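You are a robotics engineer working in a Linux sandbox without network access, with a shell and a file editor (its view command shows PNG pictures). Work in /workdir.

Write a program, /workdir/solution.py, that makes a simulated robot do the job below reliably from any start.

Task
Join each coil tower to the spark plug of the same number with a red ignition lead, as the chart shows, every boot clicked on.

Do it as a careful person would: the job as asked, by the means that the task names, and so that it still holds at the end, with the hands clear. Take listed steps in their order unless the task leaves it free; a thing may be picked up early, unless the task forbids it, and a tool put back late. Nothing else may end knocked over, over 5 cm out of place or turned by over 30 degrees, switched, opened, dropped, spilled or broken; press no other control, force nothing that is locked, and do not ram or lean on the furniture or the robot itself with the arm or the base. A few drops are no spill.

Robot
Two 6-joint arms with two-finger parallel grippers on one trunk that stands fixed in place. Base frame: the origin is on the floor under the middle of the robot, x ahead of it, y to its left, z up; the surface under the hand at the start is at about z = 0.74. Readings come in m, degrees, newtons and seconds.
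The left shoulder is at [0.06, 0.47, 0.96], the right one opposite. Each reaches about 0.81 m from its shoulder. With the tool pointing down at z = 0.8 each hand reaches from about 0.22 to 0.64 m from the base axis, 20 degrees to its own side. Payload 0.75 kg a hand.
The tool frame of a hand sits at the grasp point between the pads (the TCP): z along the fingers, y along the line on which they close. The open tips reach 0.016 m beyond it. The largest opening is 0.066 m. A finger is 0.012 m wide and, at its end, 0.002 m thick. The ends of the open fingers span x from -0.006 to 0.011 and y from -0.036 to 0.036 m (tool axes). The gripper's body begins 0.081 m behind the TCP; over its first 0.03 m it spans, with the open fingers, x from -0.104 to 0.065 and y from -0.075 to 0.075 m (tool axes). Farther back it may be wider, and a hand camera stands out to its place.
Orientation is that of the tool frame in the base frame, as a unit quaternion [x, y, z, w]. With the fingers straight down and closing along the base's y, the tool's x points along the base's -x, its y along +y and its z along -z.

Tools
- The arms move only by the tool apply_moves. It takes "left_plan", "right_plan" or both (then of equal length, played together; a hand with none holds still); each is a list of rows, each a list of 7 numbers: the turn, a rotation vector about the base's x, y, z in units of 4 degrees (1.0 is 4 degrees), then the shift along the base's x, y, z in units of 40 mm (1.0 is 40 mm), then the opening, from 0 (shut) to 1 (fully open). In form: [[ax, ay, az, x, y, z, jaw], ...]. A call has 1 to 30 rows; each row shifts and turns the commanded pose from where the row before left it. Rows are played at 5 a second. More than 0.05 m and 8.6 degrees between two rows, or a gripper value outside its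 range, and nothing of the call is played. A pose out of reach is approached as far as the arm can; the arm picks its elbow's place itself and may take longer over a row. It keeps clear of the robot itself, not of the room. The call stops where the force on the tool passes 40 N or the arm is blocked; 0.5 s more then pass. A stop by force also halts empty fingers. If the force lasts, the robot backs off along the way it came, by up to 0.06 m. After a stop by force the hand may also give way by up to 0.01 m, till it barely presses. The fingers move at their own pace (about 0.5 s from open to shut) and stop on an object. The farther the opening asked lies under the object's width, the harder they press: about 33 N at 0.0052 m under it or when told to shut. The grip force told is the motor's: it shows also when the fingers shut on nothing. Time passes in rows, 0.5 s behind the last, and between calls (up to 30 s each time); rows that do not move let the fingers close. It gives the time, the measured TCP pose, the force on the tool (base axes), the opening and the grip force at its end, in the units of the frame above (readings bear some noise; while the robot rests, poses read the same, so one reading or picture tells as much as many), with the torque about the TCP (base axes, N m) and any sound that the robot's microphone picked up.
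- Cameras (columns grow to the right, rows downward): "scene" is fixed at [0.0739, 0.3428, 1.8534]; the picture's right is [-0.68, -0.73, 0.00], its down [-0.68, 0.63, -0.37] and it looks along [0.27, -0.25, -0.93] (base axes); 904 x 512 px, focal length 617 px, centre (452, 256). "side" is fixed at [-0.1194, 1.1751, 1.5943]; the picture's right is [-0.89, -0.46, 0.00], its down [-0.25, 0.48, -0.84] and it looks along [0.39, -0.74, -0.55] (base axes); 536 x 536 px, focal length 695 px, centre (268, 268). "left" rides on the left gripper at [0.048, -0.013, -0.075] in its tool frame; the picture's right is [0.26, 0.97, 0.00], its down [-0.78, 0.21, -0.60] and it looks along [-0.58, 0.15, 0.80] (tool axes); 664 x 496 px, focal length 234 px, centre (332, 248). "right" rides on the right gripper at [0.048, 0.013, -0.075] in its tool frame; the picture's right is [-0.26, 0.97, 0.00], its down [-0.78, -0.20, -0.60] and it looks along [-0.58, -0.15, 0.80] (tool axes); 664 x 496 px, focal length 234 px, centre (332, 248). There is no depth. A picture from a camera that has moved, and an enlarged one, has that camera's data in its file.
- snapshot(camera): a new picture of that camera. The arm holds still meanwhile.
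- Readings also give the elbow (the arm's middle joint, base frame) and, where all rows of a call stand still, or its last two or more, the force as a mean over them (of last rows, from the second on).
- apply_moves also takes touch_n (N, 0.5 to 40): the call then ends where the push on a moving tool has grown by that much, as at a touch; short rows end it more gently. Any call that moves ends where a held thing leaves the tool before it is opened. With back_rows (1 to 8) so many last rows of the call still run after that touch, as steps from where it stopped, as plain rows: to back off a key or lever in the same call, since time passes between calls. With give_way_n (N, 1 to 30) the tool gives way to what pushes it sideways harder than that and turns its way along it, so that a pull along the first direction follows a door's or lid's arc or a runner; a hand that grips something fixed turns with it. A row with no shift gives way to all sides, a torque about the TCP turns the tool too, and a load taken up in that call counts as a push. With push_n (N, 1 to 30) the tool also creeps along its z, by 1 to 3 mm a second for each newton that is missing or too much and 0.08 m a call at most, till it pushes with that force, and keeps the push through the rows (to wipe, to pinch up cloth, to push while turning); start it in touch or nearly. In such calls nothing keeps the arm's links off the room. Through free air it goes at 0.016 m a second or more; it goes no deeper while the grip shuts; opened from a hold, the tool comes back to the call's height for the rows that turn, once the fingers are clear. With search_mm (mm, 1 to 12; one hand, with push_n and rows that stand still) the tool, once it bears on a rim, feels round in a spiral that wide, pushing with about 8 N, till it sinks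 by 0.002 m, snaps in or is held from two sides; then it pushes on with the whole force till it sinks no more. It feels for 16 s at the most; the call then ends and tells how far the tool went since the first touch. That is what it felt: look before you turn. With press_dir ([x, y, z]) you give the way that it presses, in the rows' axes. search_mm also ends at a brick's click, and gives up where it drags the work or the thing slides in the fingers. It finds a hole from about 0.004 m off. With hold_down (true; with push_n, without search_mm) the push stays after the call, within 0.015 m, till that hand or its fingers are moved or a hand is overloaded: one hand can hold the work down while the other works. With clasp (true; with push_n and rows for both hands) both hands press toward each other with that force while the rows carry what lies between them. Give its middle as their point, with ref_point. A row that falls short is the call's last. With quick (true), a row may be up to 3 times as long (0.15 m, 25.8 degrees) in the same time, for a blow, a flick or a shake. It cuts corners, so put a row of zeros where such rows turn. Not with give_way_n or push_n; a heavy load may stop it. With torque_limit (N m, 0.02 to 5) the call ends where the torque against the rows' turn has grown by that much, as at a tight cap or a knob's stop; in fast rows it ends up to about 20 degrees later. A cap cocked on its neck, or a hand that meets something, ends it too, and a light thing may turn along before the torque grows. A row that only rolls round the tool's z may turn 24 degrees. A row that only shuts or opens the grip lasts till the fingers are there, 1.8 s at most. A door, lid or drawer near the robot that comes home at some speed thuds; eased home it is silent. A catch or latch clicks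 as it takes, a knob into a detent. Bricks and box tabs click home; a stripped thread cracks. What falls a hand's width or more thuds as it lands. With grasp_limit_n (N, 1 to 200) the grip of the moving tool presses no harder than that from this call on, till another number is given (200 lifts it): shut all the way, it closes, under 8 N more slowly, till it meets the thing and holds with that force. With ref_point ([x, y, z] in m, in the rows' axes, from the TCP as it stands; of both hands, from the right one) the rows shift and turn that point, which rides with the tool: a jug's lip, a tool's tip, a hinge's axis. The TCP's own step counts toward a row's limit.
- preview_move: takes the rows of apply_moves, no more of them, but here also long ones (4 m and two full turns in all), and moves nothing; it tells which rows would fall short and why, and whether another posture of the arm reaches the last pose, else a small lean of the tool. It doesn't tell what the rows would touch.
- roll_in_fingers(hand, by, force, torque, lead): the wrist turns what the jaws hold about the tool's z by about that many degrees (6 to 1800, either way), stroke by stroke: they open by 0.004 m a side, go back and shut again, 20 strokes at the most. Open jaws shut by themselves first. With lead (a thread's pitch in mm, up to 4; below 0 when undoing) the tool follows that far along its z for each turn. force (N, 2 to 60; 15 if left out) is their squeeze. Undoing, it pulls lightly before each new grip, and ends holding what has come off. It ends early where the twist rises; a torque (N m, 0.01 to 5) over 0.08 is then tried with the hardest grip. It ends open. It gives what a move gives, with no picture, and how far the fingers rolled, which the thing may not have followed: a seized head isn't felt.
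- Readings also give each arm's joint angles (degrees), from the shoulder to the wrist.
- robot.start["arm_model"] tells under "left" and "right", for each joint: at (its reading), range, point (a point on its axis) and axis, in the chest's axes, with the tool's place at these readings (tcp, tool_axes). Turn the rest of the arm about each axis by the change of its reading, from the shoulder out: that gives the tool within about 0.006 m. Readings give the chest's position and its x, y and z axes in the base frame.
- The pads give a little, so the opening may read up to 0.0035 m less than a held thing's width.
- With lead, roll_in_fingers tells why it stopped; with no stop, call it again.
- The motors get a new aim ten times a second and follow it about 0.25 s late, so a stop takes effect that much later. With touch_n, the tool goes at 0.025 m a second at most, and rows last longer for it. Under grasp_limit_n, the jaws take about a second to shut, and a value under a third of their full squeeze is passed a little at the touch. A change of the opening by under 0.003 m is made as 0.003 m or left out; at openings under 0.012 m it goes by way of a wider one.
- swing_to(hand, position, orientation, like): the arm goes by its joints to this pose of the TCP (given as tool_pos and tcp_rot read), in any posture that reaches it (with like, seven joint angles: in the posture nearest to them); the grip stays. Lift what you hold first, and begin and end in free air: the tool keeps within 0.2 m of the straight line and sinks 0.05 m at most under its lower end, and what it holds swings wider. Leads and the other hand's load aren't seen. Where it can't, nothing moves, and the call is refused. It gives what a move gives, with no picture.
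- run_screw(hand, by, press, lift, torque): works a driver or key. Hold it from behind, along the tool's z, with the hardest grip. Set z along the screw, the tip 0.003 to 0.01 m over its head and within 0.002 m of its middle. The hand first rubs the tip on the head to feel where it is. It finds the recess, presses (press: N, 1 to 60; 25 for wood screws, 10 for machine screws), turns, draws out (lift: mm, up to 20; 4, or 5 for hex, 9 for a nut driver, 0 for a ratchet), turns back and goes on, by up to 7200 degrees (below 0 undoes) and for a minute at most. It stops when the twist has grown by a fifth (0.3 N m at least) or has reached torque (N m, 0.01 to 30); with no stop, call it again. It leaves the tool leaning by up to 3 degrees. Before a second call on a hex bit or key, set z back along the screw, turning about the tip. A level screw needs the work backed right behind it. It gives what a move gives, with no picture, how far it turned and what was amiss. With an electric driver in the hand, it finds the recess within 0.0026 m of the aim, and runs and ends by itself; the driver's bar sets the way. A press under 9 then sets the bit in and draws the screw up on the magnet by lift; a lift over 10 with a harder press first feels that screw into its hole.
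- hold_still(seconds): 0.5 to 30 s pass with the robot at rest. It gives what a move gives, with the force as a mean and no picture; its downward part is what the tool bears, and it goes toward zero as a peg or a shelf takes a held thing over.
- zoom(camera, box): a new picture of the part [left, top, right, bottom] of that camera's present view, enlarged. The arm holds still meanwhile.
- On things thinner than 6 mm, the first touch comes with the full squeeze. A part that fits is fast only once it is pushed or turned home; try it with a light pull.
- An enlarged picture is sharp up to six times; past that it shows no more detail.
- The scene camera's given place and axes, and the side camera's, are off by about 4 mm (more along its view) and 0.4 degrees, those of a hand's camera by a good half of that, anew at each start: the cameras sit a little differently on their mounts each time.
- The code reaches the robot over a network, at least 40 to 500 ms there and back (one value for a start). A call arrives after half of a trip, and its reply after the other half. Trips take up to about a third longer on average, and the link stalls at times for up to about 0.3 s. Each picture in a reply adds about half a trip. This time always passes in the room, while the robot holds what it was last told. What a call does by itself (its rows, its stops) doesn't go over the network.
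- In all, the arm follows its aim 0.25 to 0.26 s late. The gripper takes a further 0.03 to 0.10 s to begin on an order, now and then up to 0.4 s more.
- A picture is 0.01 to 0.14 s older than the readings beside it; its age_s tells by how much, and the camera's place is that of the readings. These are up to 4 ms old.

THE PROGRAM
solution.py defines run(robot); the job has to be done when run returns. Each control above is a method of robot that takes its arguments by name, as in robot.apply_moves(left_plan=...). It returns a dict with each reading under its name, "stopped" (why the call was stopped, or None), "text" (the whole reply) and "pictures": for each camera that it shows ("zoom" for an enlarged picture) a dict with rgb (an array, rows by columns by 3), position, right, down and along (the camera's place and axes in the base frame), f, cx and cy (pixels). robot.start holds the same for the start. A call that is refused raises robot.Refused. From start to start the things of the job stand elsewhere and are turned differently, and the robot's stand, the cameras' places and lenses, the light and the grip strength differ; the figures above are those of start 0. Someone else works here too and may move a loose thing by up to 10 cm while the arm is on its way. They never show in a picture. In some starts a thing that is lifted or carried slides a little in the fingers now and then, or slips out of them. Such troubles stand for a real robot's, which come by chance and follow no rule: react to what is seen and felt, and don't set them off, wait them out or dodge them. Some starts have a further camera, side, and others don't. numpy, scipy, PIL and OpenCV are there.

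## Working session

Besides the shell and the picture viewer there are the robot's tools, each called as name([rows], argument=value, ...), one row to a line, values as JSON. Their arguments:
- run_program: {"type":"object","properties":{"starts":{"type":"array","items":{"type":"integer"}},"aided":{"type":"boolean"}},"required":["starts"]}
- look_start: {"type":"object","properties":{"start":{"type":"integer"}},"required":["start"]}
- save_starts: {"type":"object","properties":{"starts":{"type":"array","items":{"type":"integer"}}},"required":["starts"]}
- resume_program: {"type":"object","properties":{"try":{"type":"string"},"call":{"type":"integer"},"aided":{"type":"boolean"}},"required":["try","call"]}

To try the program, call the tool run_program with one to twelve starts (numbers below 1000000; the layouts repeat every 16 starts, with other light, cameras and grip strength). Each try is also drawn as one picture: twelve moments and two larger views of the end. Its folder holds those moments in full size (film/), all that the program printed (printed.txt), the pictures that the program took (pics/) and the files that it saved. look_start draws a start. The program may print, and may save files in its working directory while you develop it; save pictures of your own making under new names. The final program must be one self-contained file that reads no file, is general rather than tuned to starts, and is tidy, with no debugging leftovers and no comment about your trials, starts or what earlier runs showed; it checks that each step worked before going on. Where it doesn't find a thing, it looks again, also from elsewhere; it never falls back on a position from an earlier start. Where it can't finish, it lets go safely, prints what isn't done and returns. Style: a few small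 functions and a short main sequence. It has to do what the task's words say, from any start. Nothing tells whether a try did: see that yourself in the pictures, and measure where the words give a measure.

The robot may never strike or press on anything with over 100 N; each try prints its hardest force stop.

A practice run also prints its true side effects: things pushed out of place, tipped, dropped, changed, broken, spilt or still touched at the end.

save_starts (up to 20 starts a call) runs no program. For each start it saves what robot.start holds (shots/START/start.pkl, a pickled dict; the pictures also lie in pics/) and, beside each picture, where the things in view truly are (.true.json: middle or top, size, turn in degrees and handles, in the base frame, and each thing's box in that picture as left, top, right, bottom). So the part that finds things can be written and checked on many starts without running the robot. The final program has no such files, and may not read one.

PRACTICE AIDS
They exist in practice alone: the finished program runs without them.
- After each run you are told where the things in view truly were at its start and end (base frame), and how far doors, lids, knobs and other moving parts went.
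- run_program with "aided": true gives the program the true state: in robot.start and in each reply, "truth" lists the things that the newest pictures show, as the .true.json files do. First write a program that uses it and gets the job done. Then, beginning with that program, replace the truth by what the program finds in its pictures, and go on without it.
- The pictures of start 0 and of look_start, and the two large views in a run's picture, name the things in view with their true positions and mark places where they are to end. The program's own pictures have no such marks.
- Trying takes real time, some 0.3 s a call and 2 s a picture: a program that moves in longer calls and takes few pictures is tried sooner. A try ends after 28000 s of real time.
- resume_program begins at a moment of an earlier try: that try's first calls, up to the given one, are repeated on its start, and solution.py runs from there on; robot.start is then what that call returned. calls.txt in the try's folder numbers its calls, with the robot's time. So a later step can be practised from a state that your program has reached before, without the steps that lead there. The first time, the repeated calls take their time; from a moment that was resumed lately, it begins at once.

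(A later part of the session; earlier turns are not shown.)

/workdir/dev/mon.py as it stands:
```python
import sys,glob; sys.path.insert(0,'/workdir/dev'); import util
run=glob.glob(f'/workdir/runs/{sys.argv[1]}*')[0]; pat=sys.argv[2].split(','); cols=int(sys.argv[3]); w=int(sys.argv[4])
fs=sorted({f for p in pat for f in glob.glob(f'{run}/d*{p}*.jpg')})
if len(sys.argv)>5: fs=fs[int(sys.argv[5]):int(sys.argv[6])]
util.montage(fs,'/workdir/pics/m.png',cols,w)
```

run_program(starts=[21,16], aided=true)

```text
start 21: the program ran to its end; ended at 820 s after 510 calls; force stops 5, the hardest at 47 N; side effects: none; picture: runs/017_start21/film.png
truly, at the start (base frame, m): red ignition lead middle [0.413, 0.435, 0.744]; grey coil boot middle [0.564, 0.432, 0.75], turned -103.0 degrees; black plug boot middle [0.542, 0.371, 0.749], turned -103.0 degrees; red ignition lead middle [0.366, 0.206, 0.744]; grey coil boot middle [0.477, 0.309, 0.75], turned -59.0 degrees; black plug boot middle [0.503, 0.25, 0.749], turned -59.0 degrees; red ignition lead middle [0.416, -0.349, 0.744]; grey coil boot middle [0.56, -0.304, 0.75], turned -84.0 degrees; black plug boot middle [0.559, -0.368, 0.749], turned -84.0 degrees; red ignition lead middle [0.374, -0.503, 0.744]; grey coil boot middle [0.502, -0.423, 0.75], turned -69.0 degrees; black plug boot middle [0.517, -0.485, 0.749], turned -69.0 degrees
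truly, at the end (base frame, m): red ignition lead middle [0.317, 0.013, 0.769]; grey coil boot middle [0.457, 0.095, 0.79], turned -90.0 degrees; black plug boot middle [0.458, -0.065, 0.79], turned -90.0 degrees; red ignition lead middle [0.317, -0.05, 0.764]; grey coil boot middle [0.457, 0.015, 0.79], turned -90.0 degrees; black plug boot middle [0.46, -0.11, 0.79], turned -90.0 degrees; red ignition lead middle [0.322, -0.053, 0.769]; grey coil boot middle [0.457, 0.055, 0.79], turned -89.0 degrees; black plug boot middle [0.46, -0.155, 0.79], turned -91.0 degrees; red ignition lead middle [0.34, -0.035, 0.779]; grey coil boot middle [0.457, 0.134, 0.79], turned -88.0 degrees; black plug boot middle [0.46, -0.2, 0.79], turned -90.0 degrees
views 16 snaps 8 | STOP 76 stopped in row 5 (right hand): the force on the tool | stopped in row 5 (right hand): the force on the tool passed  | STOP 77 stopped in row 4 (right hand): the force on the tool | right hand: stopped in row 4 (right hand): the force on the  | STOP 143 stopped in row 8 (left hand): the force on the tool | STOP 200 stopped in row 4 (left hand): the force on the tool | stopped in row 4 (left hand): the force on the tool passed i | STOP 324 stopped in row 4 (right hand): the force on the too | stopped in row 4 (right hand): the force on the tool passed  | All four leads are clicked on.

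start 16: the program ran to its end; ended at 491 s after 311 calls; force stops 6, the hardest at 52 N; side effects: none; picture: runs/017_start16/film.png
truly, at the start (base frame, m): red ignition lead middle [0.447, 0.582, 0.746]; grey coil boot middle [0.584, 0.53, 0.751], turned 82.0 degrees; black plug boot middle [0.591, 0.567, 0.75], turned 73.0 degrees; red ignition lead middle [0.476, 0.415, 0.744]; grey coil boot middle [0.62, 0.372, 0.75], turned -119.0 degrees; black plug boot middle [0.585, 0.318, 0.749], turned -119.0 degrees; red ignition lead middle [0.316, -0.101, 0.746]; grey coil boot middle [0.472, -0.12, 0.75], turned -109.0 degrees; black plug boot middle [0.423, -0.202, 0.75], turned -118.0 degrees; red ignition lead middle [0.422, -0.192, 0.744]; grey coil boot middle [0.572, -0.174, 0.75], turned -96.0 degrees; black plug boot middle [0.559, -0.237, 0.749], turned -94.0 degrees
truly, at the end (base frame, m): red ignition lead middle [0.447, 0.582, 0.746]; grey coil boot middle [0.584, 0.53, 0.751], turned 82.0 degrees; black plug boot middle [0.591, 0.567, 0.75], turned 73.0 degrees; red ignition lead middle [0.476, 0.415, 0.744]; grey coil boot middle [0.62, 0.372, 0.75], turned -119.0 degrees; black plug boot middle [0.585, 0.318, 0.749], turned -119.0 degrees; red ignition lead middle [0.362, 0.124, 0.766]; grey coil boot middle [0.507, 0.195, 0.79], turned -89.0 degrees; black plug boot middle [0.493, 0.033, 0.788], turned -83.0 degrees; red ignition lead middle [0.412, -0.168, 0.744]; grey coil boot middle [0.563, -0.181, 0.751], turned -106.0 degrees; black plug boot middle [0.538, -0.235, 0.75], turned -105.0 degrees
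views 10 snaps 1 | stopped in row 4 (right hand): the force on the tool passed  | STOP 118 stopped in row 7 (right hand): the held thing left  | right hand: stopped in row 7 (right hand): the held thing le | the grasp failed | the grasp failed | STOP 239 stopped in row 4 (right hand): the force on the too | STOP 240 stopped in row 5 (right hand): the force on the too | STOP 241 stopped in row 5 (right hand): the force on the too | the boot does not click onto plug 1 | STOP 307 stopped in row 9 (right hand): the held thing left  | stopped in row 9 (right hand): the held thing left the tool; | Not done: no boot on tower 4, tower 3, tower 2, plug 1, plug
```

```bash
cd /workdir; tail -n +9 runs/017_start21/trace.txt | cut -c1-130 | grep -v "push [0-9]* \(-0\|0 \|6 \|14 \)\|^down\|^lifted\|^$"; python3 dev/mon.py 017_start21 view 3 640
```

```text
VIEW 9 call 29 t None t1.00 t1.00 t1.00 p1.00 t1.00 p0.99 p0.93 p0.90
grasp left plug cost 1.21 seats False back 0 [0.532 0.265] [ 30.  14. -10.] stretch 0.44
lying 10 0.86 0.86 [ 0.4  2.1 -1.2] [ 0.4  0.3 -0. ]
VIEW 11 call 50 t None t1.00 t1.00 t1.00 t1.00 p1.00 p0.99 p0.93 p0.90
grasp right plug cost 0.12 seats True back 0 [0.409 0.021] [-15.  22.  10.] stretch 0.541
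lying 12 0.9 0.85 [-0.6 -0.6  1. ] [-1.8  0.7  0. ]
held 13 0.89 0.78 [-2.  -0.2 -2.9] [ 0.1 -0.3  0. ]
aim 14 plug 2 0.73 [0.  0.5 0.7] [ 0.1 -0.1  0. ]
  push 67 0.005 [ 4.5  2.4 -0.6] [ 0.1  0.3 -0. ] [-3.9 -3.9  2.3] 0.0168 
  push 69 10 [ 7.8  2.5 -2.8] [ 0.5 -0.8 -0.7] [-13.   -6.5   5. ] 0.0168 
  push 71 18 [16.4  1.1 -4.1] [ 1.5 -1.8 -0.9] [-21.  -10.8   4.3] 0.0168 
  push 72 22 [20.3  1.2 -4.1] [ 2.1 -2.7 -1. ] [-27.6 -13.3   7.1] 0.0168 
  push 73 26 [21.9  1.1 -3.9] [ 2.9 -3.4 -1. ] [-31.7 -12.2   4.6] 0.0168 
  push 74 29 [23.5  1.6 -4.1] [ 3.7 -4.  -0.8] [-32.7 -10.8   3.3] 0.017 
  push 75 1 [23.9  0.8 -1.3] [ 2.9 -2.   0.4] [-8.   6.6 -7.3] 0.0168 
STOP 76 stopped in row 5 (right hand): the force on the tool passed its limit at 43 N (the readings are from after the stop); the 
stopped in row 5 (right hand): the force on the tool passed its limit at 43 N (the readings are from after the stop); the commande
STOP 77 stopped in row 4 (right hand): the force on the tool passed its limit at 41 N (the readings are from after the stop); the 
right hand: stopped in row 4 (right hand): the force on the tool passed its limit at 41 N (the readings are from after the stop); 
VIEW 15 call 89 t None t1.00 t1.00 t1.00 t1.00 p0.99 p0.98 p0.93 p0.90
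grasp right plug cost 0.01 seats True back 0 [ 0.413 -0.116] [-7.5 30.   0. ] stretch 0.432
lying 16 0.91 0.85 [ 2.1 -0.6  2.2] [-2.9  0.5 -0. ]
held 17 0.84 0.87 [-0.3 -0.2 -1.4] [ 0.1 -1.   0. ]
aim 18 plug 2 0.78 [0.2 1.5 1.9] [-0.   0.  -0.1]
  push 106 0.005 [ 5.8 -0.6 -0.7] [ 0.1 -0.1 -0.2] [-3.5 -3.5  0.9] 0.0168 
  push 108 10 [21.5  0.7 -1.7] [ 0.2 -0.9 -0.5] [-13.8  -9.1   4.8] 0.0168 
  push 110 18 [23.2  0.8 -2.4] [ 1.8 -2.2 -1.1] [-21.6  -9.1   5.9] 0.0168 
  push 111 22 [23.6  0.9 -2.9] [ 2.6 -2.8 -1.3] [-23.8  -9.5   5.6] 0.0168 
  push 112 26 [31.1  1.4 -3.2] [ 2.9 -3.2 -1.3] [-25.2  -3.7   5. ] 0.0168 snap
  push 113 1 [30.9  1.3 -2.5] [ 3.1 -2.1  0.1] [-8.   4.4 -0.3] 0.0168 
VIEW 19 call 121 t None t1.00 t1.00 t1.00 t1.00 p0.99 p0.93 p0.90
partner 20 [80.2 67.5  3.7 94.8] totals [ 94.6  81.9   0.  109. ] len 0.474
grasp left tower cost 0.0 seats True back 0 [0.333 0.146] [67.5 22.   0. ] stretch 0.475
lying 21 0.79 0.8 [ 1.  -1.   1.6] [-3.  -1.7  0. ]
held 22 0.81 0.86 [-1.3  0.6  0.8] [ 1.5  1.1 -0.1]
aim 23 tower 2 0.63 [ 0.1  0.1 -0.4] [ 0.   0.  -0.1]
  push 138 0.005 [ 4.8 -1.2 -0.2] [-0.4  0.2 -0. ] [-4.3  6.4  1.2] 0.0189 
  push 140 10 [ 7.2 -1.3 -2.5] [-1.3 -1.6  0.5] [-17.3  15.    2.4] 0.0186 
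  push 142 18 [16.9 -0.3 -2. ] [-2.4 -2.3  0.7] [-15.7   4.2   7.7] 0.0186 
STOP 143 stopped in row 8 (left hand): the force on the tool passed its limit at 40 N (the readings are from after the stop); the 
  push 143 22 [21.1 -0.4 -2.4] [-3.2 -4.   1. ] [ 3.  -5.   4.2] 0.0189 snap
  push 144 1 [21.  -0.5 -2.5] [-3.4 -4.5  1.3] [-8.3  7.5  4.5] 0.0189 
VIEW 24 call 152 t None t1.00 t1.00 t1.00 p0.99 p0.93 p0.90
grasp right tower cost 1.21 seats False back 0 [ 0.581 -0.299] [ 7.5 30.  10. ] stretch 0.424
lying 25 0.76 0.81 [-1.7  6.  -2.8] [-1.6 -1.2 -0. ]
VIEW 26 call 174 t None t1.00 p1.00 t1.00 t0.99 p0.99 p0.90
grasp left tower cost 0.14 seats True back 0 [ 0.351 -0.041] [ 15.  22. -10.] stretch 0.538
lying 27 0.78 0.83 [ 1.7 -2.4  0.9] [-3.3 -4.   0. ]
held 28 0.82 0.86 [2.5 0.1 1.3] [-0.1  1.5  0. ]
aim 29 tower 3 0.59 [ 0.2  0.1 -0.3] [ 0.1  0.  -0.1]
  push 191 0.005 [ 5.1  0.9 -1.4] [ 0.1 -0.1 -0.1] [-4.4  6.1  0.6] 0.0189 
  push 193 10 [11.4 -0.8 -3.9] [-0.8 -1.1  0.7] [-15.4  12.8   4.2] 0.0186 
  push 195 18 [14.  -1.2 -4.9] [-2.5 -2.5  0.8] [-22.7  13.8   3.7] 0.0186 
  push 196 22 [14.7 -1.4 -4.9] [-3.5 -3.1  0.9] [-27.   11.3   6.5] 0.0186 
  push 197 26 [15.5 -1.5 -4.9] [-4.3 -4.1  0.9] [-32.5  16.    3.5] 0.0189 
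  push 198 29 [25.9 -2.  -4.1] [-5.  -3.9  0.4] [-30.8  11.7   2.1] 0.0186 
  push 199 1 [26.5 -1.1 -3. ] [-3.6 -2.1 -0.8] [ -6.  -11.5  -0.6] 0.0184 
STOP 200 stopped in row 4 (left hand): the force on the tool passed its limit at 41 N (the readings are from after the stop); the 
stopped in row 4 (left hand): the force on the tool passed its limit at 41 N (the readings are from after the stop); the commanded
VIEW 30 call 212 t None t1.00 t1.00 t1.00 p0.99 p0.98 p0.90
grasp left tower cost -0.09 seats True back 0 [0.376 0.069] [15. 30. 10.] stretch 0.508
lying 31 0.78 0.79 [ 0.3 -1.   1.4] [-2.7 -1.1  0. ]
held 32 0.78 0.84 [ 0.5  0.1 -1.9] [-0.1  2.5  0. ]
aim 33 tower 3 0.49 [1.  0.2 0.5] [-0.  -0.2  0.2]
  push 229 0.005 [ 5.9 -0.4 -0.1] [0.2 0.1 0.1] [-5.   5.5  1.1] 0.0191 
  push 231 10 [13.9 -0.7 -1. ] [-0.3 -0.8  0.9] [-10.    4.9   5.1] 0.0189 
  push 233 18 [15.9 -0.9 -1.7] [-1.9 -2.5  1.4] [-22.   12.3   6.1] 0.0189 
  push 234 22 [19.7 -1.5 -1.8] [-2.6 -3.4  1.2] [-30.3  16.6   4.5] 0.0189 snap
  push 235 1 [19.8 -1.  -1.3] [-2.6 -2.   0. ] [-5.7 -6.3 -1.7] 0.0189 
VIEW 34 call 243 t None t1.00 p1.00 t1.00 p0.99 p0.90
partner 35 [ 4.  74.3 68.2] totals [ 0.  88.4 82.1] len 0.474
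grasp right plug cost 0.0 seats True back 0 [ 0.312 -0.193] [-52.5  22.    0. ] stretch 0.408
lying 36 0.93 0.85 [2.3 3.2 1.5] [ 2.2 -0.2  0. ]
held 37 0.85 0.77 [-3.4 -0.4 -0.5] [-0.3 -0.8 -0. ]
aim 38 plug 3 0.65 [ 0.4  0.3 -0.3] [ 0.1 -0.1 -0. ]
  push 260 0.005 [ 5.   0.9 -0.4] [0.3 0.  0.1] [-4.1 -2.1  1.4] 0.0168 
  push 262 10 [14.1  0.7 -1.4] [ 0.8 -0.9 -0.3] [-6.9 -3.6 -0.7] 0.0168 
  push 264 18 [23.   0.8 -2.7] [ 1.7 -2.5 -0.9] [-20.1  -6.1   4. ] 0.0168 
  push 265 22 [27.9  1.  -2.6] [ 2.1 -3.1 -0.9] [-25.7  -9.8   3.7] 0.0168 
  push 266 26 [31.   1.5 -3.1] [ 2.8 -3.8 -0.9] [-30.6  -9.5   3.9] 0.017 snap
  push 267 1 [30.6  0.8 -1.7] [ 1.9 -2.6  0.1] [-8.6  2.8 -6.3] 0.0168 
VIEW 39 call 275 t None t1.00 t1.00 p0.99 p0.90
grasp left plug cost 1.0 seats False back 0 [0.574 0.363] [-15.  22.   0.] stretch 0.417
lying 40 0.91 0.89 [-2.4  0.5 -2.6] [ 1.  -0.3  0. ]
VIEW 41 call 297 t None t1.00 t1.00 p0.97 p0.90
grasp right plug cost 0.0 seats True back 0 [ 0.422 -0.049] [-7.5 22.   0. ] stretch 0.504
lying 42 0.84 0.85 [ 1.9 -1.4  1.5] [-2.5 -2.5 -0.1]
held 43 0.87 0.83 [-1.  -0.4  1.8] [-0.3 -1.  -0. ]
aim 44 plug 1 0.74 [1.6 0.5 0.4] [ 0. -0. -0.]
  push 315 0.005 [ 4.6  0.2 -0.2] [-0.  -0.1 -0.1] [-4.4 -4.9  1.1] 0.0168 
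  push 317 10 [ 9.4  1.5 -5.8] [ 0.7 -1.2 -0.9] [-13.3 -10.    3.7] 0.0168 
  push 319 18 [14.7  1.7 -6.8] [ 1.9 -2.8 -1.1] [-24.2 -13.3   4.6] 0.0168 
  push 320 22 [14.9  1.9 -7.1] [ 3.  -3.3 -1.3] [-25.6 -10.3   5.5] 0.0168 
  push 321 26 [20.9  1.9 -7.1] [ 3.8 -3.9 -1.2] [-29.9 -12.2   2.7] 0.0168 
  push 322 29 [37.1  2.7 -8.3] [ 4.3 -3.7 -0.9] [-27.   -9.2  -0.6] 0.0154 
  push 323 1 [38.   2.1 -8. ] [ 3.1 -2.3  0.3] [-6.1  9.9 -1.5] 0.0154 
STOP 324 stopped in row 4 (right hand): the force on the tool passed its limit at 47 N (the readings are from after the stop); the
stopped in row 4 (right hand): the force on the tool passed its limit at 47 N (the readings are from after the stop); the commande
VIEW 45 call 336 t None t1.00 t1.00 p0.99 p0.90
grasp right plug cost -0.06 seats True back 0 [ 0.38 -0.07] [-7.5 22.   0. ] stretch 0.466
lying 46 0.87 0.83 [2.4 2.4 1.3] [ 1.3 -4.6  0.1]
held 47 0.87 0.83 [-0.4 -0.2  2.4] [ 0.1  0.1 -0. ]
aim 48 plug 1 0.74 [1.4 0.1 0.2] [ 0.1 -0.   0. ]
  push 353 0.005 [ 4.7 -0.3 -0.9] [ 0.  -0.1  0.1] [-4.8 -5.1  1.2] 0.0168 
  push 355 10 [13.4  1.5 -5.6] [ 0.6 -1.1 -0.4] [-9.  -4.6  1.5] 0.0168 
  push 357 18 [14.4  2.2 -7.7] [ 2.2 -3.  -1. ] [-20.4  -9.8   5.1] 0.0168 
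  push 358 1 [14.5  1.4 -7.3] [ 2.1 -2.1 -0.2] [-9.1  1.9 -0.3] 0.0168 
held 49 0.65 0.75 [-0.3  0.9 -5.8] [  1.7 -10.8   0.3]
aim 50 plug 1 0.74 [0.1 1.2 2.2] [-0.1  0.  -0.2]
  push 366 0.005 [ 4.  -1.2 -0.5] [ 0.  -0.1  0.2] [-4.1 -4.6  2.3] 0.0168 
  push 368 10 [16.   2.3 -2.8] [ 0.6 -0.8 -0.4] [-11.9  -6.7   5.6] 0.0168 
  push 370 18 [18.4  2.7 -4.8] [ 1.8 -2.  -0.8] [-22.1  -9.9   6.7] 0.0168 
  push 371 22 [19.2  3.2 -5. ] [ 2.6 -2.8 -0.8] [-26.2 -11.7   6.8] 0.0168 
  push 372 26 [21.3  3.3 -4.8] [ 3.4 -3.4 -0.9] [-28.6 -10.7   4.6] 0.0168 
  push 373 29 [32.7  2.9 -3.8] [ 3.9 -3.4 -0.5] [-29.  -10.    0.8] 0.0166 
  push 374 1 [34.7  2.5 -2.3] [ 3.4 -1.3  0.9] [-5.2 10.5 -0.8] 0.0166 snap
VIEW 51 call 382 t None t1.00 t1.00 p0.90
partner 52 [ 3.5 80.9] totals [ 0.  95.5] len 0.48
grasp left tower cost 0.0 seats True back 0 [0.326 0.182] [67.5 22.   0. ] stretch 0.44
lying 53 0.75 0.74 [-0.  -0.9  1.7] [-3.5 -1.9  0. ]
held 54 0.74 0.83 [ 1.1 -0.  -6.5] [ 0.3  0.4 -0. ]
aim 55 tower 1 0.74 [ 0.  -0.3 -0.3] [0. 0. 0.]
  push 399 0.005 [ 5.7 -0.5  0.2] [-0.1  0.2 -0.2] [-4.3  4.3  0.8] 0.0186 
  push 401 10 [14.  -0.2 -1. ] [-0.6 -1.2  0.3] [-12.2   6.    4.9] 0.0186 
  push 403 18 [19.5 -0.6 -1.2] [-1.6 -2.9  0.7] [-25.5  13.8   6.9] 0.0186 snap
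  push 404 1 [19.4 -0.2 -0.1] [-2.1 -1.7 -0. ] [-8.3 -1.1 -4.5] 0.0186 
VIEW 56 call 412 t None t1.00 p0.90
grasp right tower cost 1.0 seats False back 0 [ 0.521 -0.41 ] [22.5 22.   0. ] stretch 0.374
lying 57 0.8 0.85 [-0.8  4.3 -2. ] [-1.5 -1.6 -0. ]
VIEW 58 call 434 t None t1.00 p0.94
grasp left tower cost 0.0 seats True back 0 [0.348 0.148] [22.5 22.   0. ] stretch 0.411
lying 59 0.69 0.75 [2.3 0.  0.5] [ 0.5 -0.9  0. ]
held 60 0.77 0.8 [0.3 0.2 1.2] [ 0.5 -0.3  0. ]
aim 61 tower 4 0.78 [ 0.1  0.  -0.7] [ 0.1 -0.3  0.1]
  push 451 0.005 [ 5.  -0.9 -0.5] [-0.  -0.1 -0.2] [-4.   3.3  1. ] 0.0186 
  push 453 10 [14.9 -0.4 -0.5] [-0.1 -0.8  0.6] [-12.6   6.9   4.5] 0.0186 
  push 455 1 [19.4  0.1 -0.3] [-1.3 -1.4  0.3] [-7.4  1.2 -4. ] 0.0186 
VIEW 62 call 463 t None p0.96
partner 63 [3.8] totals [0.] len 0.48
grasp left plug cost 1.28 seats False back 0 [ 0.263 -0.176] [-67.5  22.  -22. ] stretch 0.567
lying 64 0.91 0.84 [ 2.6 -1.6  1.5] [ 1.6  3.5 -0. ]
VIEW 65 call 483 t None p0.81
partner 66 [5.] totals [0.] len 0.462
grasp right plug cost 0.53 seats True back 0 [ 0.348 -0.051] [-52.5  22.    0. ] stretch 0.552
lying 67 0.89 0.78 [11.   4.5 15. ] [-0.4 -5.6 -0. ]
held 68 0.87 0.79 [ 0.9 -0.2 -3.2] [ 0.1  0.9 -0. ]
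aim 69 plug 4 0.61 [ 0.4  0.3 -0.3] [ 0.  -0.2 -0.1]
  push 500 0.005 [5.7 0.6 0.3] [0.1 0.1 0.2] [-3.2 -2.   1.5] 0.0168 
  push 502 10 [21.7  1.  -1.6] [ 0.1 -0.9 -0.3] [-13.6  -5.8   5.7] 0.0168 
  push 504 18 [23.1  1.3 -3.1] [ 1.3 -2.3 -1. ] [-22.7  -6.2   4. ] 0.0168 
  push 505 22 [29.9  1.3 -3.2] [ 1.7 -2.9 -1. ] [-23.8  -6.7   3.5] 0.0168 snap
  push 506 1 [30.9  1.2 -2.5] [ 1.5 -1.9 -0.5] [-8.1  2.4 -2.9] 0.0168 
All four leads are clicked on.
```

View /workdir/pics/m.png

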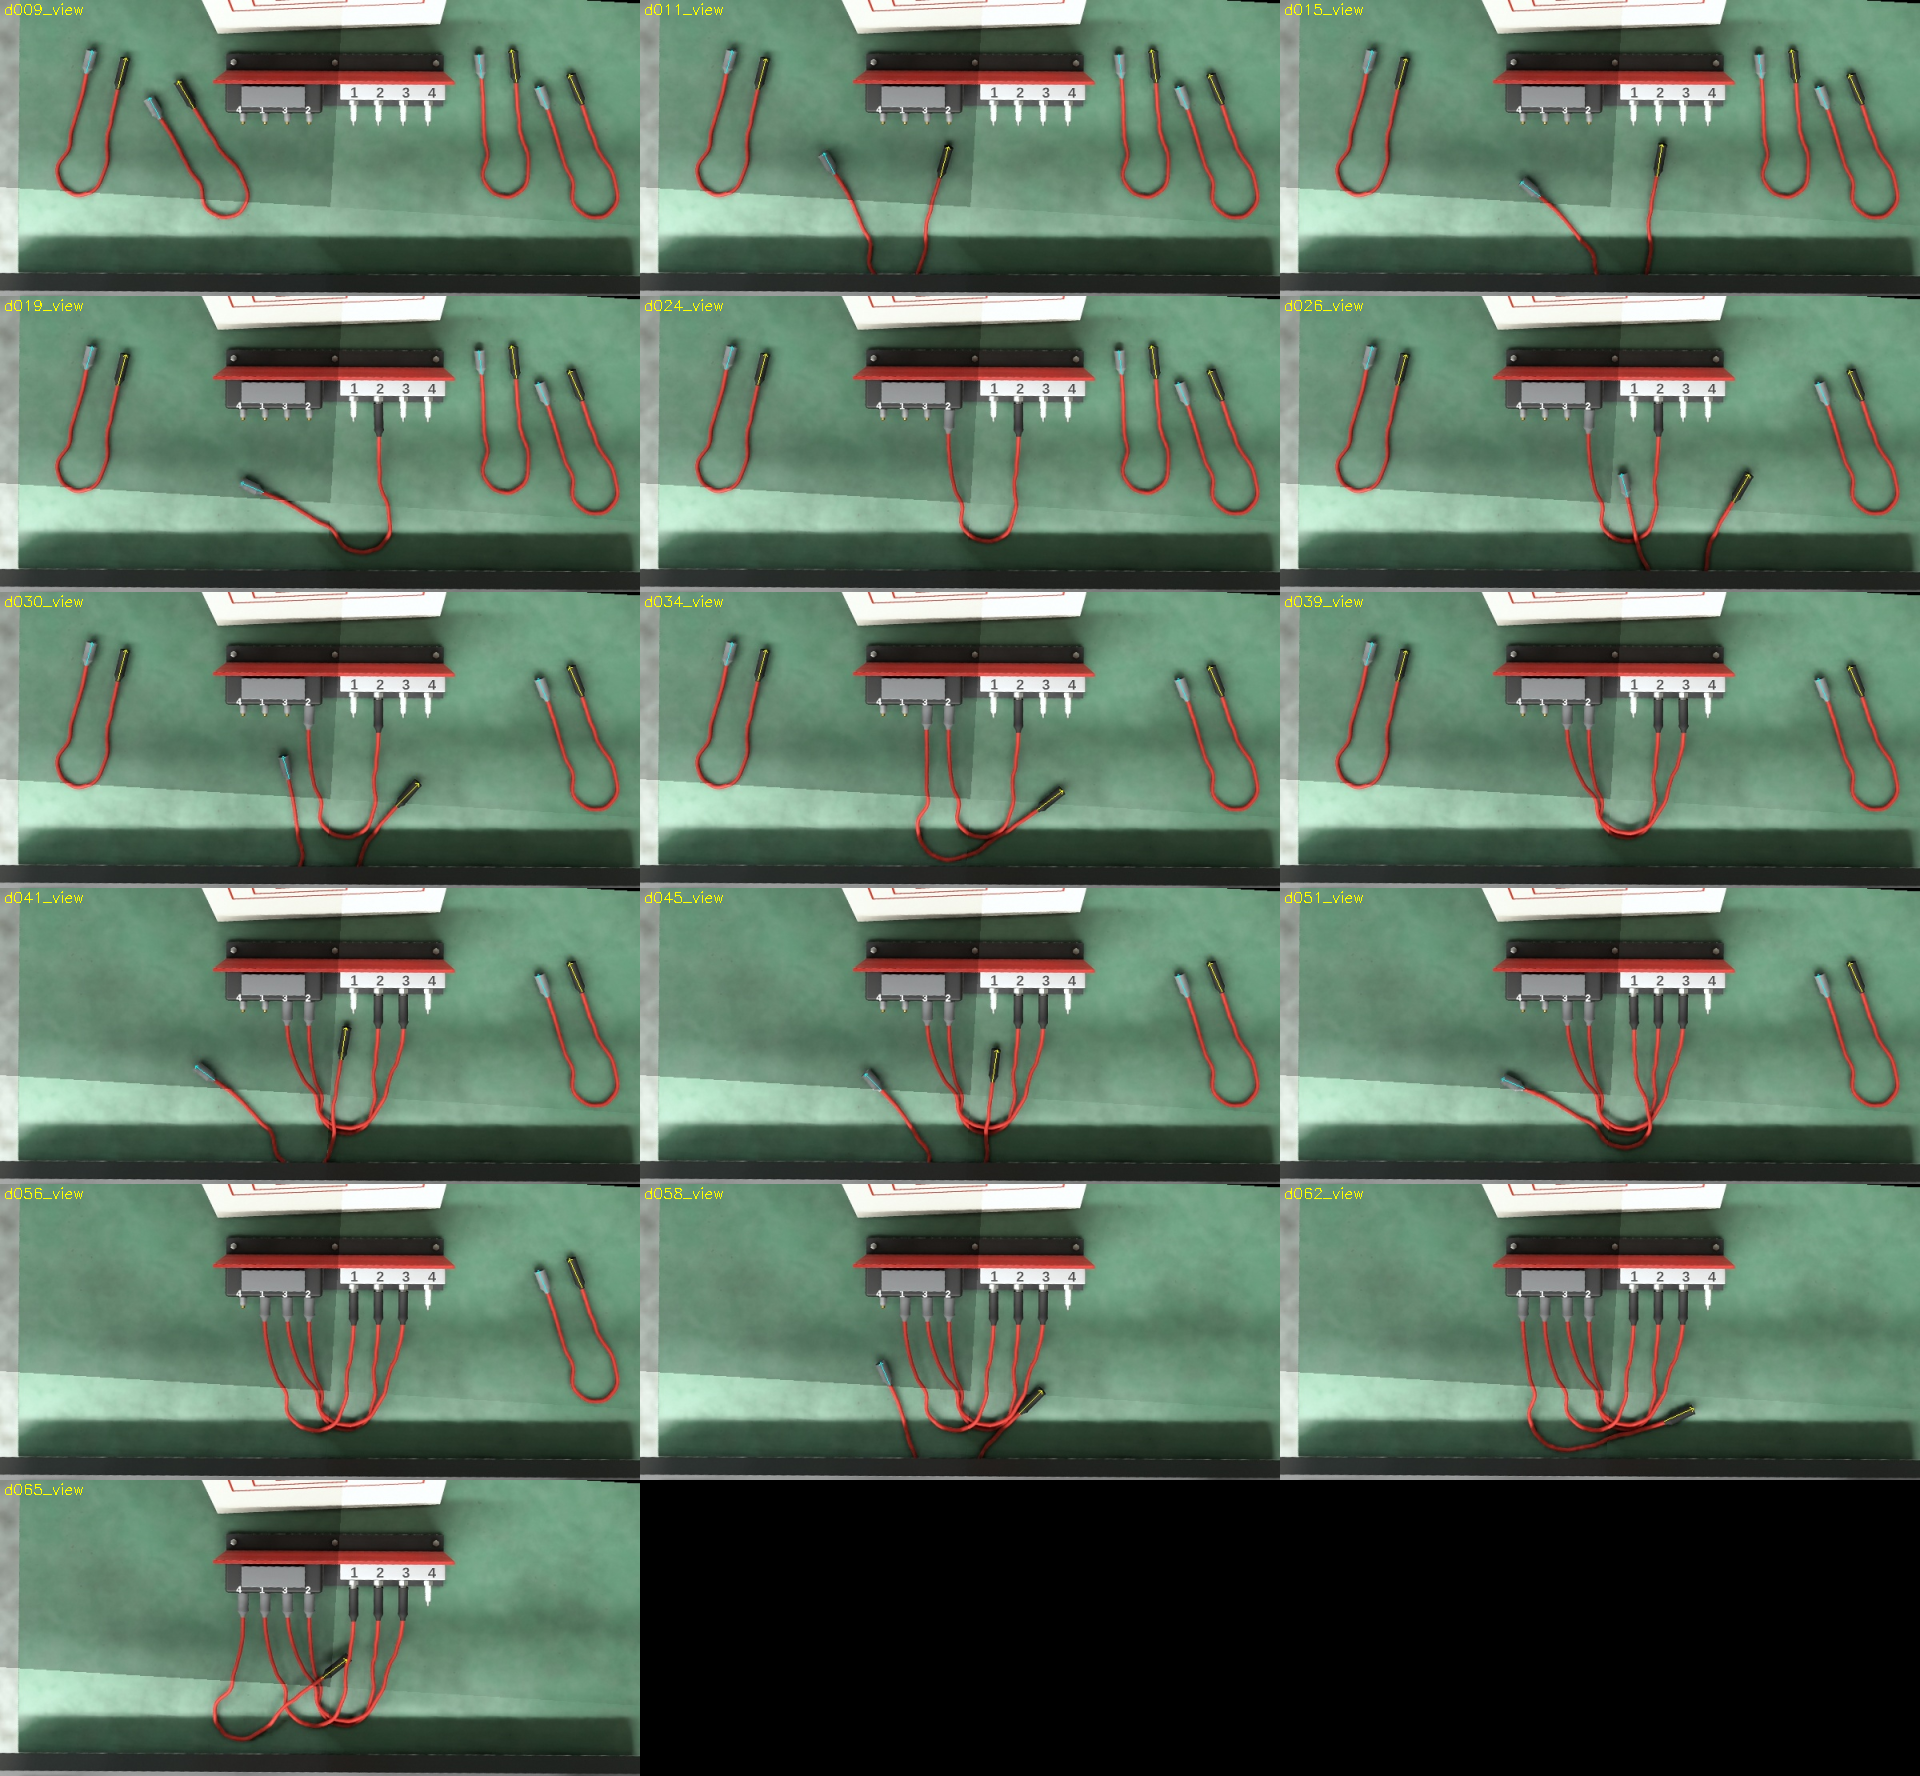

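```bash
cd /workdir && ls -l --time-style=full-iso runs/017_start21/log.pkl runs/017_start16/log.pkl runs/017_start*/d001* | cut -c30-; tail -n +9 runs/017_start16/trace.txt | cut -c1-130 | grep -v "push [0-9]* \(-0\|0 \|14 \|22\|26\)\|^$"; python3 dev/mon.py 017_start16 view 3 640
```

```text
157 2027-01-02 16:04:38.251997166 +0000 runs/017_start16/d001_sight.jpg
068 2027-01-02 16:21:24.630668892 +0000 runs/017_start16/log.pkl
971 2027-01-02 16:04:39.212082913 +0000 runs/017_start21/d001_sight.jpg
924 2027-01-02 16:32:26.162696794 +0000 runs/017_start21/log.pkl
VIEW 9 call 29 t None p1.00 p1.00 t1.00 t1.00 t1.00 t1.00 p1.00 p0.92
grasp right tower cost 1.0 seats False back 0 [ 0.498 -0.125] [-22.5  22.    0. ] stretch 0.518
lying 10 0.79 0.88 [-3.1  1.5  1.2] [ 3.3 -0.3 -0. ]
down 35 [-0.4  0.  -1.3] [ 0.3 -0.1  0.4] z 0.7581 w 0.0363 [-2.1 -0.1  7.9]
lifted 37  z 0.8099 w 0.0186 [ 0.5  0.1 -3. ]
VIEW 11 call 50 t None t1.00 p1.00 p1.00 t1.00 t1.00 t1.00 p1.00 p1.00
grasp left tower cost 0.0 seats True back 0 [0.442 0.009] [15. 22.  0.] stretch 0.566
lying 12 0.75 0.74 [1.6 1.3 0.9] [ 1.8 -0.4  0. ]
down 56 [ 0.5 -0.3 -1.2] [ 0.4 -0.  -0.1] z 0.7583 w 0.0363 [-7.1  8.7  6.1]
lifted 58  z 0.8111 w 0.0186 [-0.7 -0.2 -2.6]
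held 13 0.78 0.79 [-1.5  0.1  1.1] [ 0.4 -0.1  0. ]
aim 14 tower 1 0.75 [-0.   0.5 -0.3] [-0. -0.  0.]
  push 67 0.005 [ 4.5 -0.4  0.1] [-0.   0.1 -0.1] [-5.   3.4  1.7] 0.0186 
  push 68 6 [13.5 -0.8  0.5] [-0.  -0.4  0.1] [-10.4   6.4   5.1] 0.0186 
  push 69 10 [14.6 -1.   0.1] [-0.4 -1.1  0.4] [-14.2   6.6   4. ] 0.0186 
  push 71 18 [20.5 -1.6 -0.8] [-0.8 -2.9  0.8] [-26.   10.9   7.1] 0.0186 snap
  push 72 1 [19.7 -1.3 -0.1] [-1.  -2.1  0. ] [-9.5 -0.1 -6.3] 0.0186 
VIEW 15 call 80 t None p1.00 p1.00 t1.00 t1.00 t1.00 p1.00 p0.94
partner 16 [ 80.  117.6  31.6   3.9] totals [ 94.4 131.9  45.6   0. ] len 0.504
grasp right plug cost 0.66 seats True back 0 [ 0.397 -0.176] [-75.  22.   0.] stretch 0.505
lying 17 0.88 0.82 [-5.2  1.1  3.3] [ 3.5 -0.9 -0. ]
down 86 [0.7 0.5 3.9] [ 0.2 -0.2  0.2] z 0.7649 w 0.0354 [-1.6 -1.4  6.6]
lifted 88  z 0.816 w 0.0115 [ 0.9 -0.1 -2.4]
held 18 0.92 0.84 [-0.2 -0.2 -3.1] [ 0.2 -1.   0. ]
aim 19 plug 1 0.58 [-0.2  0.4 -0. ] [-0.  -0.1 -0. ]
  push 97 0.005 [ 5.8  0.7 -0.2] [-0. -0. 28.] [-5.9 -6.7  1.1] 0.0168 
  push 98 6 [10.9  2.7 -1.8] [ 0.1 -0.8 27.7] [-9.1 -8.3  3. ] 0.0168 
  push 99 10 [16.8  3.7 -3.8] [ 0.5 -1.5 27.1] [-11.4  -8.1   4.6] 0.0168 
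STOP 101 stopped in row 7 (right hand): the force on the tool passed its limit at 40 N (the readings are from after the stop); the
  push 101 18 [17.7  5.5 -5.7] [ 1.2 -4.5 25.9] [-1.6 -1.9  5.4] 0.017 
STOP 102 stopped in row 5 (right hand): the force on the tool passed its limit at 40 N (the readings are from after the stop); the
  push 103 1 [19.6  6.3 -8.6] [ 0.8 -6.8 24.6] [-5.  -3.9  3.8] 0.0168 
held 20 0.88 0.77 [-3.7  0.4  7.7] [ 0.6  9.1 -0.1]
aim 21 plug 1 0.54 [0.7 1.  0.5] [ 0.1 -0.3 -0.2]
  push 111 0.005 [ 4.4 -0.9 -0. ] [-0.2  0.  35.9] [-6.6 -4.8  1.5] 0.0168 
  push 112 6 [15.5  3.5 -2.1] [ 0.1 -0.7 35.6] [-11.9 -11.3   3.8] 0.0168 
  push 113 10 [15.8  4.8 -3.2] [ 0.5 -1.7 35.2] [-17.2 -11.9   3.9] 0.0168 
  push 115 18 [19.6  8.2 -6.5] [ 2.1 -4.  34.2] [-29.2 -18.5   6.2] 0.0168 
  push 116 1 [24.6  4.  -2.8] [ 2.5 -2.1 34.9] [-0.7  6.6 -1.7] 0.0166 
STOP 117 stopped in row 4 (right hand): the force on the tool passed its limit at 52 N (the readings are from after the stop); the
stopped in row 4 (right hand): the force on the tool passed its limit at 52 N (the readings are from after the stop); the commande
STOP 118 stopped in row 7 (right hand): the held thing left the tool; the commanded pose is now the measured one
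right hand: stopped in row 7 (right hand): the held thing left the tool; the commanded pose is now the measured one
VIEW 22 call 126 t None p1.00 p1.00 t1.00 t1.00 p1.00 t1.00 p0.60
partner 23 [55.9 95.3 47.1  3.7] totals [ 70.4 109.8  61.4   0. ] len 0.498
grasp left plug cost 2.34 seats False back 0.036 [0.529 0.034] [-10.  22.   0.] stretch 0.512
down 131 [ 0.7 -0.9 -0.6] [-0.6 -0.2  0. ] z 0.7573 w 0.0354 [-4.9  5.   5.4]
lifted 133  z 0.7889 w 0.0005 [  9.7  -9.9 -19.4]
the grasp failed
VIEW 24 call 141 t None p1.00 p1.00 t1.00 t1.00 p1.00 t1.00 p0.59
partner 25 [55.2 94.6 47.3  3.5] totals [ 69.9 109.3  61.8   0. ] len 0.498
grasp left plug cost 2.06 seats False back 0.072 [0.529 0.032] [-14.5  22.    0. ] stretch 0.478
down 146 [-0.4 -1.2 -0.2] [-0.3 -0.1  0.1] z 0.7573 w 0.0361 [-6.4  6.5  8.1]
lifted 148  z 0.8111 w 0.0012 [ 4.9 -3.  -8.7]
the grasp failed
VIEW 26 call 156 t None p1.00 p1.00 t1.00 t1.00 p1.00 t1.00 p0.63
partner 27 [54.7 93.9 47.9  3.7] totals [ 69.2 108.3  62.1   0. ] len 0.504
grasp left plug cost 1.87 seats False back 0.126 [0.532 0.032] [ -5.5 -15.    0. ] stretch 0.533
down 161 [ 0.3 -1.1 -0.4] [-0.1  0.2  0.1] z 0.7555 w 0.0359 [-5.8  6.7  5.5]
lifted 163  z 0.8159 w 0.0044 [ 1.4 -0.5 -4.9]
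VIEW 28 call 175 t None p1.00 p1.00 p1.00 t1.00 t1.00 p1.00 t1.00
partner 29 [ 4.2 53.1 87.  61.8] totals [  0.   67.1 100.9  75.6] len 0.504
grasp left plug cost 0.41 seats False back 0 [0.39  0.043] [-67.5  -0.   10. ] stretch 0.501
lying 30 0.93 0.86 [0.1 1.4 0.7] [ 0.4  1.5 -0. ]
down 181 [0.5 2.3 2.1] [ 0.2  0.1 -0. ] z 0.7589 w 0.0361 [-4.5  7.   6.3]
lifted 183  z 0.8196 w 0.0113 [ 0.2  0.5 -3.2]
VIEW 31 call 195 t None p1.00 p1.00 t1.00 t1.00 p1.00 t1.00 p0.97
partner 32 [62.2 99.9 43.6  3.9] totals [ 76.5 114.   57.9   0. ] len 0.504
grasp right plug cost -0.05 seats True back 0 [ 0.448 -0.048] [-52.5  14.   10. ] stretch 0.56
lying 33 0.92 0.9 [-0.9 -1.8  0.6] [-3.3  0.  -0. ]
down 201 [2.8 0.9 2.3] [-0.5  0.2 -0. ] z 0.7606 w 0.0363 [-2.8 -3.9  4.6]
lifted 203  z 0.8155 w 0.0115 [-0.5  0.3 -3.4]
held 34 0.92 0.81 [-1.9 -0.3 -1.4] [ 0.1  0.8 -0. ]
aim 35 plug 1 0.62 [0.5 1.5 0.7] [ 0.1  0.  -0.3]
  push 212 0.005 [ 4.8  0.5 -0.2] [ 0.1  0.2 35.7] [-6.2 -4.9  1.8] 0.0168 
  push 213 6 [10.6  3.8 -2.8] [ 0.2 -0.8 35.2] [-12.2  -9.7   4. ] 0.0168 
  push 214 10 [15.3  5.7 -5.2] [ 0.6 -1.6 34.8] [-19.3 -15.8   6.3] 0.0168 
  push 216 1 [16.2  6.2 -5.8] [ 1.5 -2.1 34.9] [-15.6  -7.6   2.3] 0.0168 
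held 36 0.69 0.82 [-1.4  0.9 -9.2] [  1.7 -17.    0.5]
aim 37 plug 1 0.64 [-0.6  0.4 -0.3] [-0.1 -0.   0.4]
  push 224 0.005 [ 4.4  1.5 -0.5] [-0.  -0.3 23.6] [-5.1 -6.7  1.7] 0.017 
  push 225 6 [ 9.   3.8 -3.2] [-0.  -1.1 23.2] [-9.9 -7.6  4.2] 0.0168 
  push 226 10 [10.6  5.1 -6.2] [ 0.3 -1.8 22.9] [-15.4 -12.8   3.6] 0.017 
  push 227 1 [14.7  3.7 -6.5] [ 1.1 -1.3 23. ] [-5.3 -2.2 -1.2] 0.0168 
held 38 0.88 0.87 [ 0.1 -0.  -0.4] [-0.  -1.1 -0. ]
aim 39 plug 1 0.66 [-1.1  0.3 -0.2] [-0.1  0.1  0.4]
  push 235 0.005 [ 5.9 -1.6 -0.6] [-0.5 -0.4 20. ] [-5.5 -7.3  1.1] 0.0168 
  push 236 6 [16.7  1.5 -1.9] [-0.2 -0.8 19.6] [-9.4 -7.6  3.7] 0.0168 
  push 237 10 [17.9  3.  -4. ] [ 0.6 -1.5 19.2] [-17.8 -16.1   3.7] 0.0168 
STOP 239 stopped in row 4 (right hand): the force on the tool passed its limit at 40 N (the readings are from after the stop); the
  push 239 18 [19.3  3.6 -5.5] [ 1.  -3.1 18.1] [0.7 1.2 5.1] 0.017 
STOP 240 stopped in row 5 (right hand): the force on the tool passed its limit at 40 N (the readings are from after the stop); the
STOP 241 stopped in row 5 (right hand): the force on the tool passed its limit at 40 N (the readings are from after the stop); the
  push 242 1 [19.4  4.2 -7.4] [ 0.3 -6.6 15.2] [-7.2 -8.3  0. ] 0.0168 
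the boot does not click onto plug 1
VIEW 40 call 254 t None p1.00 p1.00 t1.00 p1.00 t1.00 p1.00 t1.00
partner 41 [56.8 93.5  4.1 51.7] totals [ 70.9 107.3   0.   65.7] len 0.504
grasp right plug cost -0.5 seats False back 0 [ 0.445 -0.001] [-52.5  14.   22. ] stretch 0.56
lying 42 0.92 0.9 [-3.8 -0.4  0.3] [ 0.5 -0.   0. ]
down 260 [3.1 1.6 5. ] [ 0.1 -0.1  0.1] z 0.7626 w 0.0361 [-4.6 -6.1  6.1]
lifted 262  z 0.8113 w 0.012 [ 0.1 -0.6 -2.9]
VIEW 43 call 274 t None p1.00 p1.00 t1.00 t1.00 p1.00 p1.00 t1.00
partner 44 [ 65.6 102.5   3.9  50.2] totals [ 79.9 116.8   0.   64.3] len 0.504
grasp right plug cost -1.38 seats True back 0 [0.429 0.003] [-15.  14.  10.] stretch 0.539
lying 45 0.91 0.89 [-1.6  0.9  1.5] [-0.4 -1.4 -0. ]
down 280 [-0.7  1.1  2.3] [ 0.1 -0.   0.2] z 0.7614 w 0.0363 [-4.9 -7.6  5.6]
lifted 282  z 0.8151 w 0.0113 [ 0.3  1.3 -3.8]
held 46 0.91 0.78 [ 0.7 -0.1 -0.2] [ 0.1 -0.1  0. ]
aim 47 plug 1 0.62 [0.2 1.2 0.7] [ 0.1  0.1 -0.1]
  push 291 0.005 [4.8 0.3 0.6] [ 0.2  0.1 35.9] [-5.4 -5.3  1.8] 0.0168 
  push 292 6 [10.2  4.  -3. ] [ 0.3 -0.7 35.4] [-12.3  -9.    3.2] 0.0168 
  push 293 10 [14.9  6.2 -5.3] [ 0.7 -1.7 35. ] [-18.  -14.5   7.2] 0.0168 
  push 294 1 [15.2  4.7 -4.7] [ 1.2 -1.4 35.5] [1.1 4.9 1. ] 0.0168 
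held 48 0.83 0.8 [ 0.3  1.2 -4.2] [ 2.2 -6.5  0.3]
aim 49 plug 1 0.6 [-0.6  0.7  0.3] [-0.  -0.2  0.1]
  push 302 0.005 [ 4.8  0.3 -0.7] [-0.2 -0.1 28. ] [-5.6 -6.5  0.8] 0.0168 
  push 303 6 [15.8  3.1 -2.3] [ 0.  -0.6 27.7] [-8.9 -8.2  4.1] 0.0168 
  push 304 10 [17.2  4.9 -4.8] [ 0.5 -1.6 27. ] [-17.7 -14.7   5.4] 0.0168 
  push 306 1 [17.4  5.6 -5.3] [ 1.5 -2.  27.3] [-3.4  4.6  2.7] 0.0168 
STOP 307 stopped in row 9 (right hand): the held thing left the tool; the commanded pose is now the measured one
stopped in row 9 (right hand): the held thing left the tool; the commanded pose is now the measured one
Not done: no boot on tower 4, tower 3, tower 2, plug 1, plug 2, plug 3, plug 4
```

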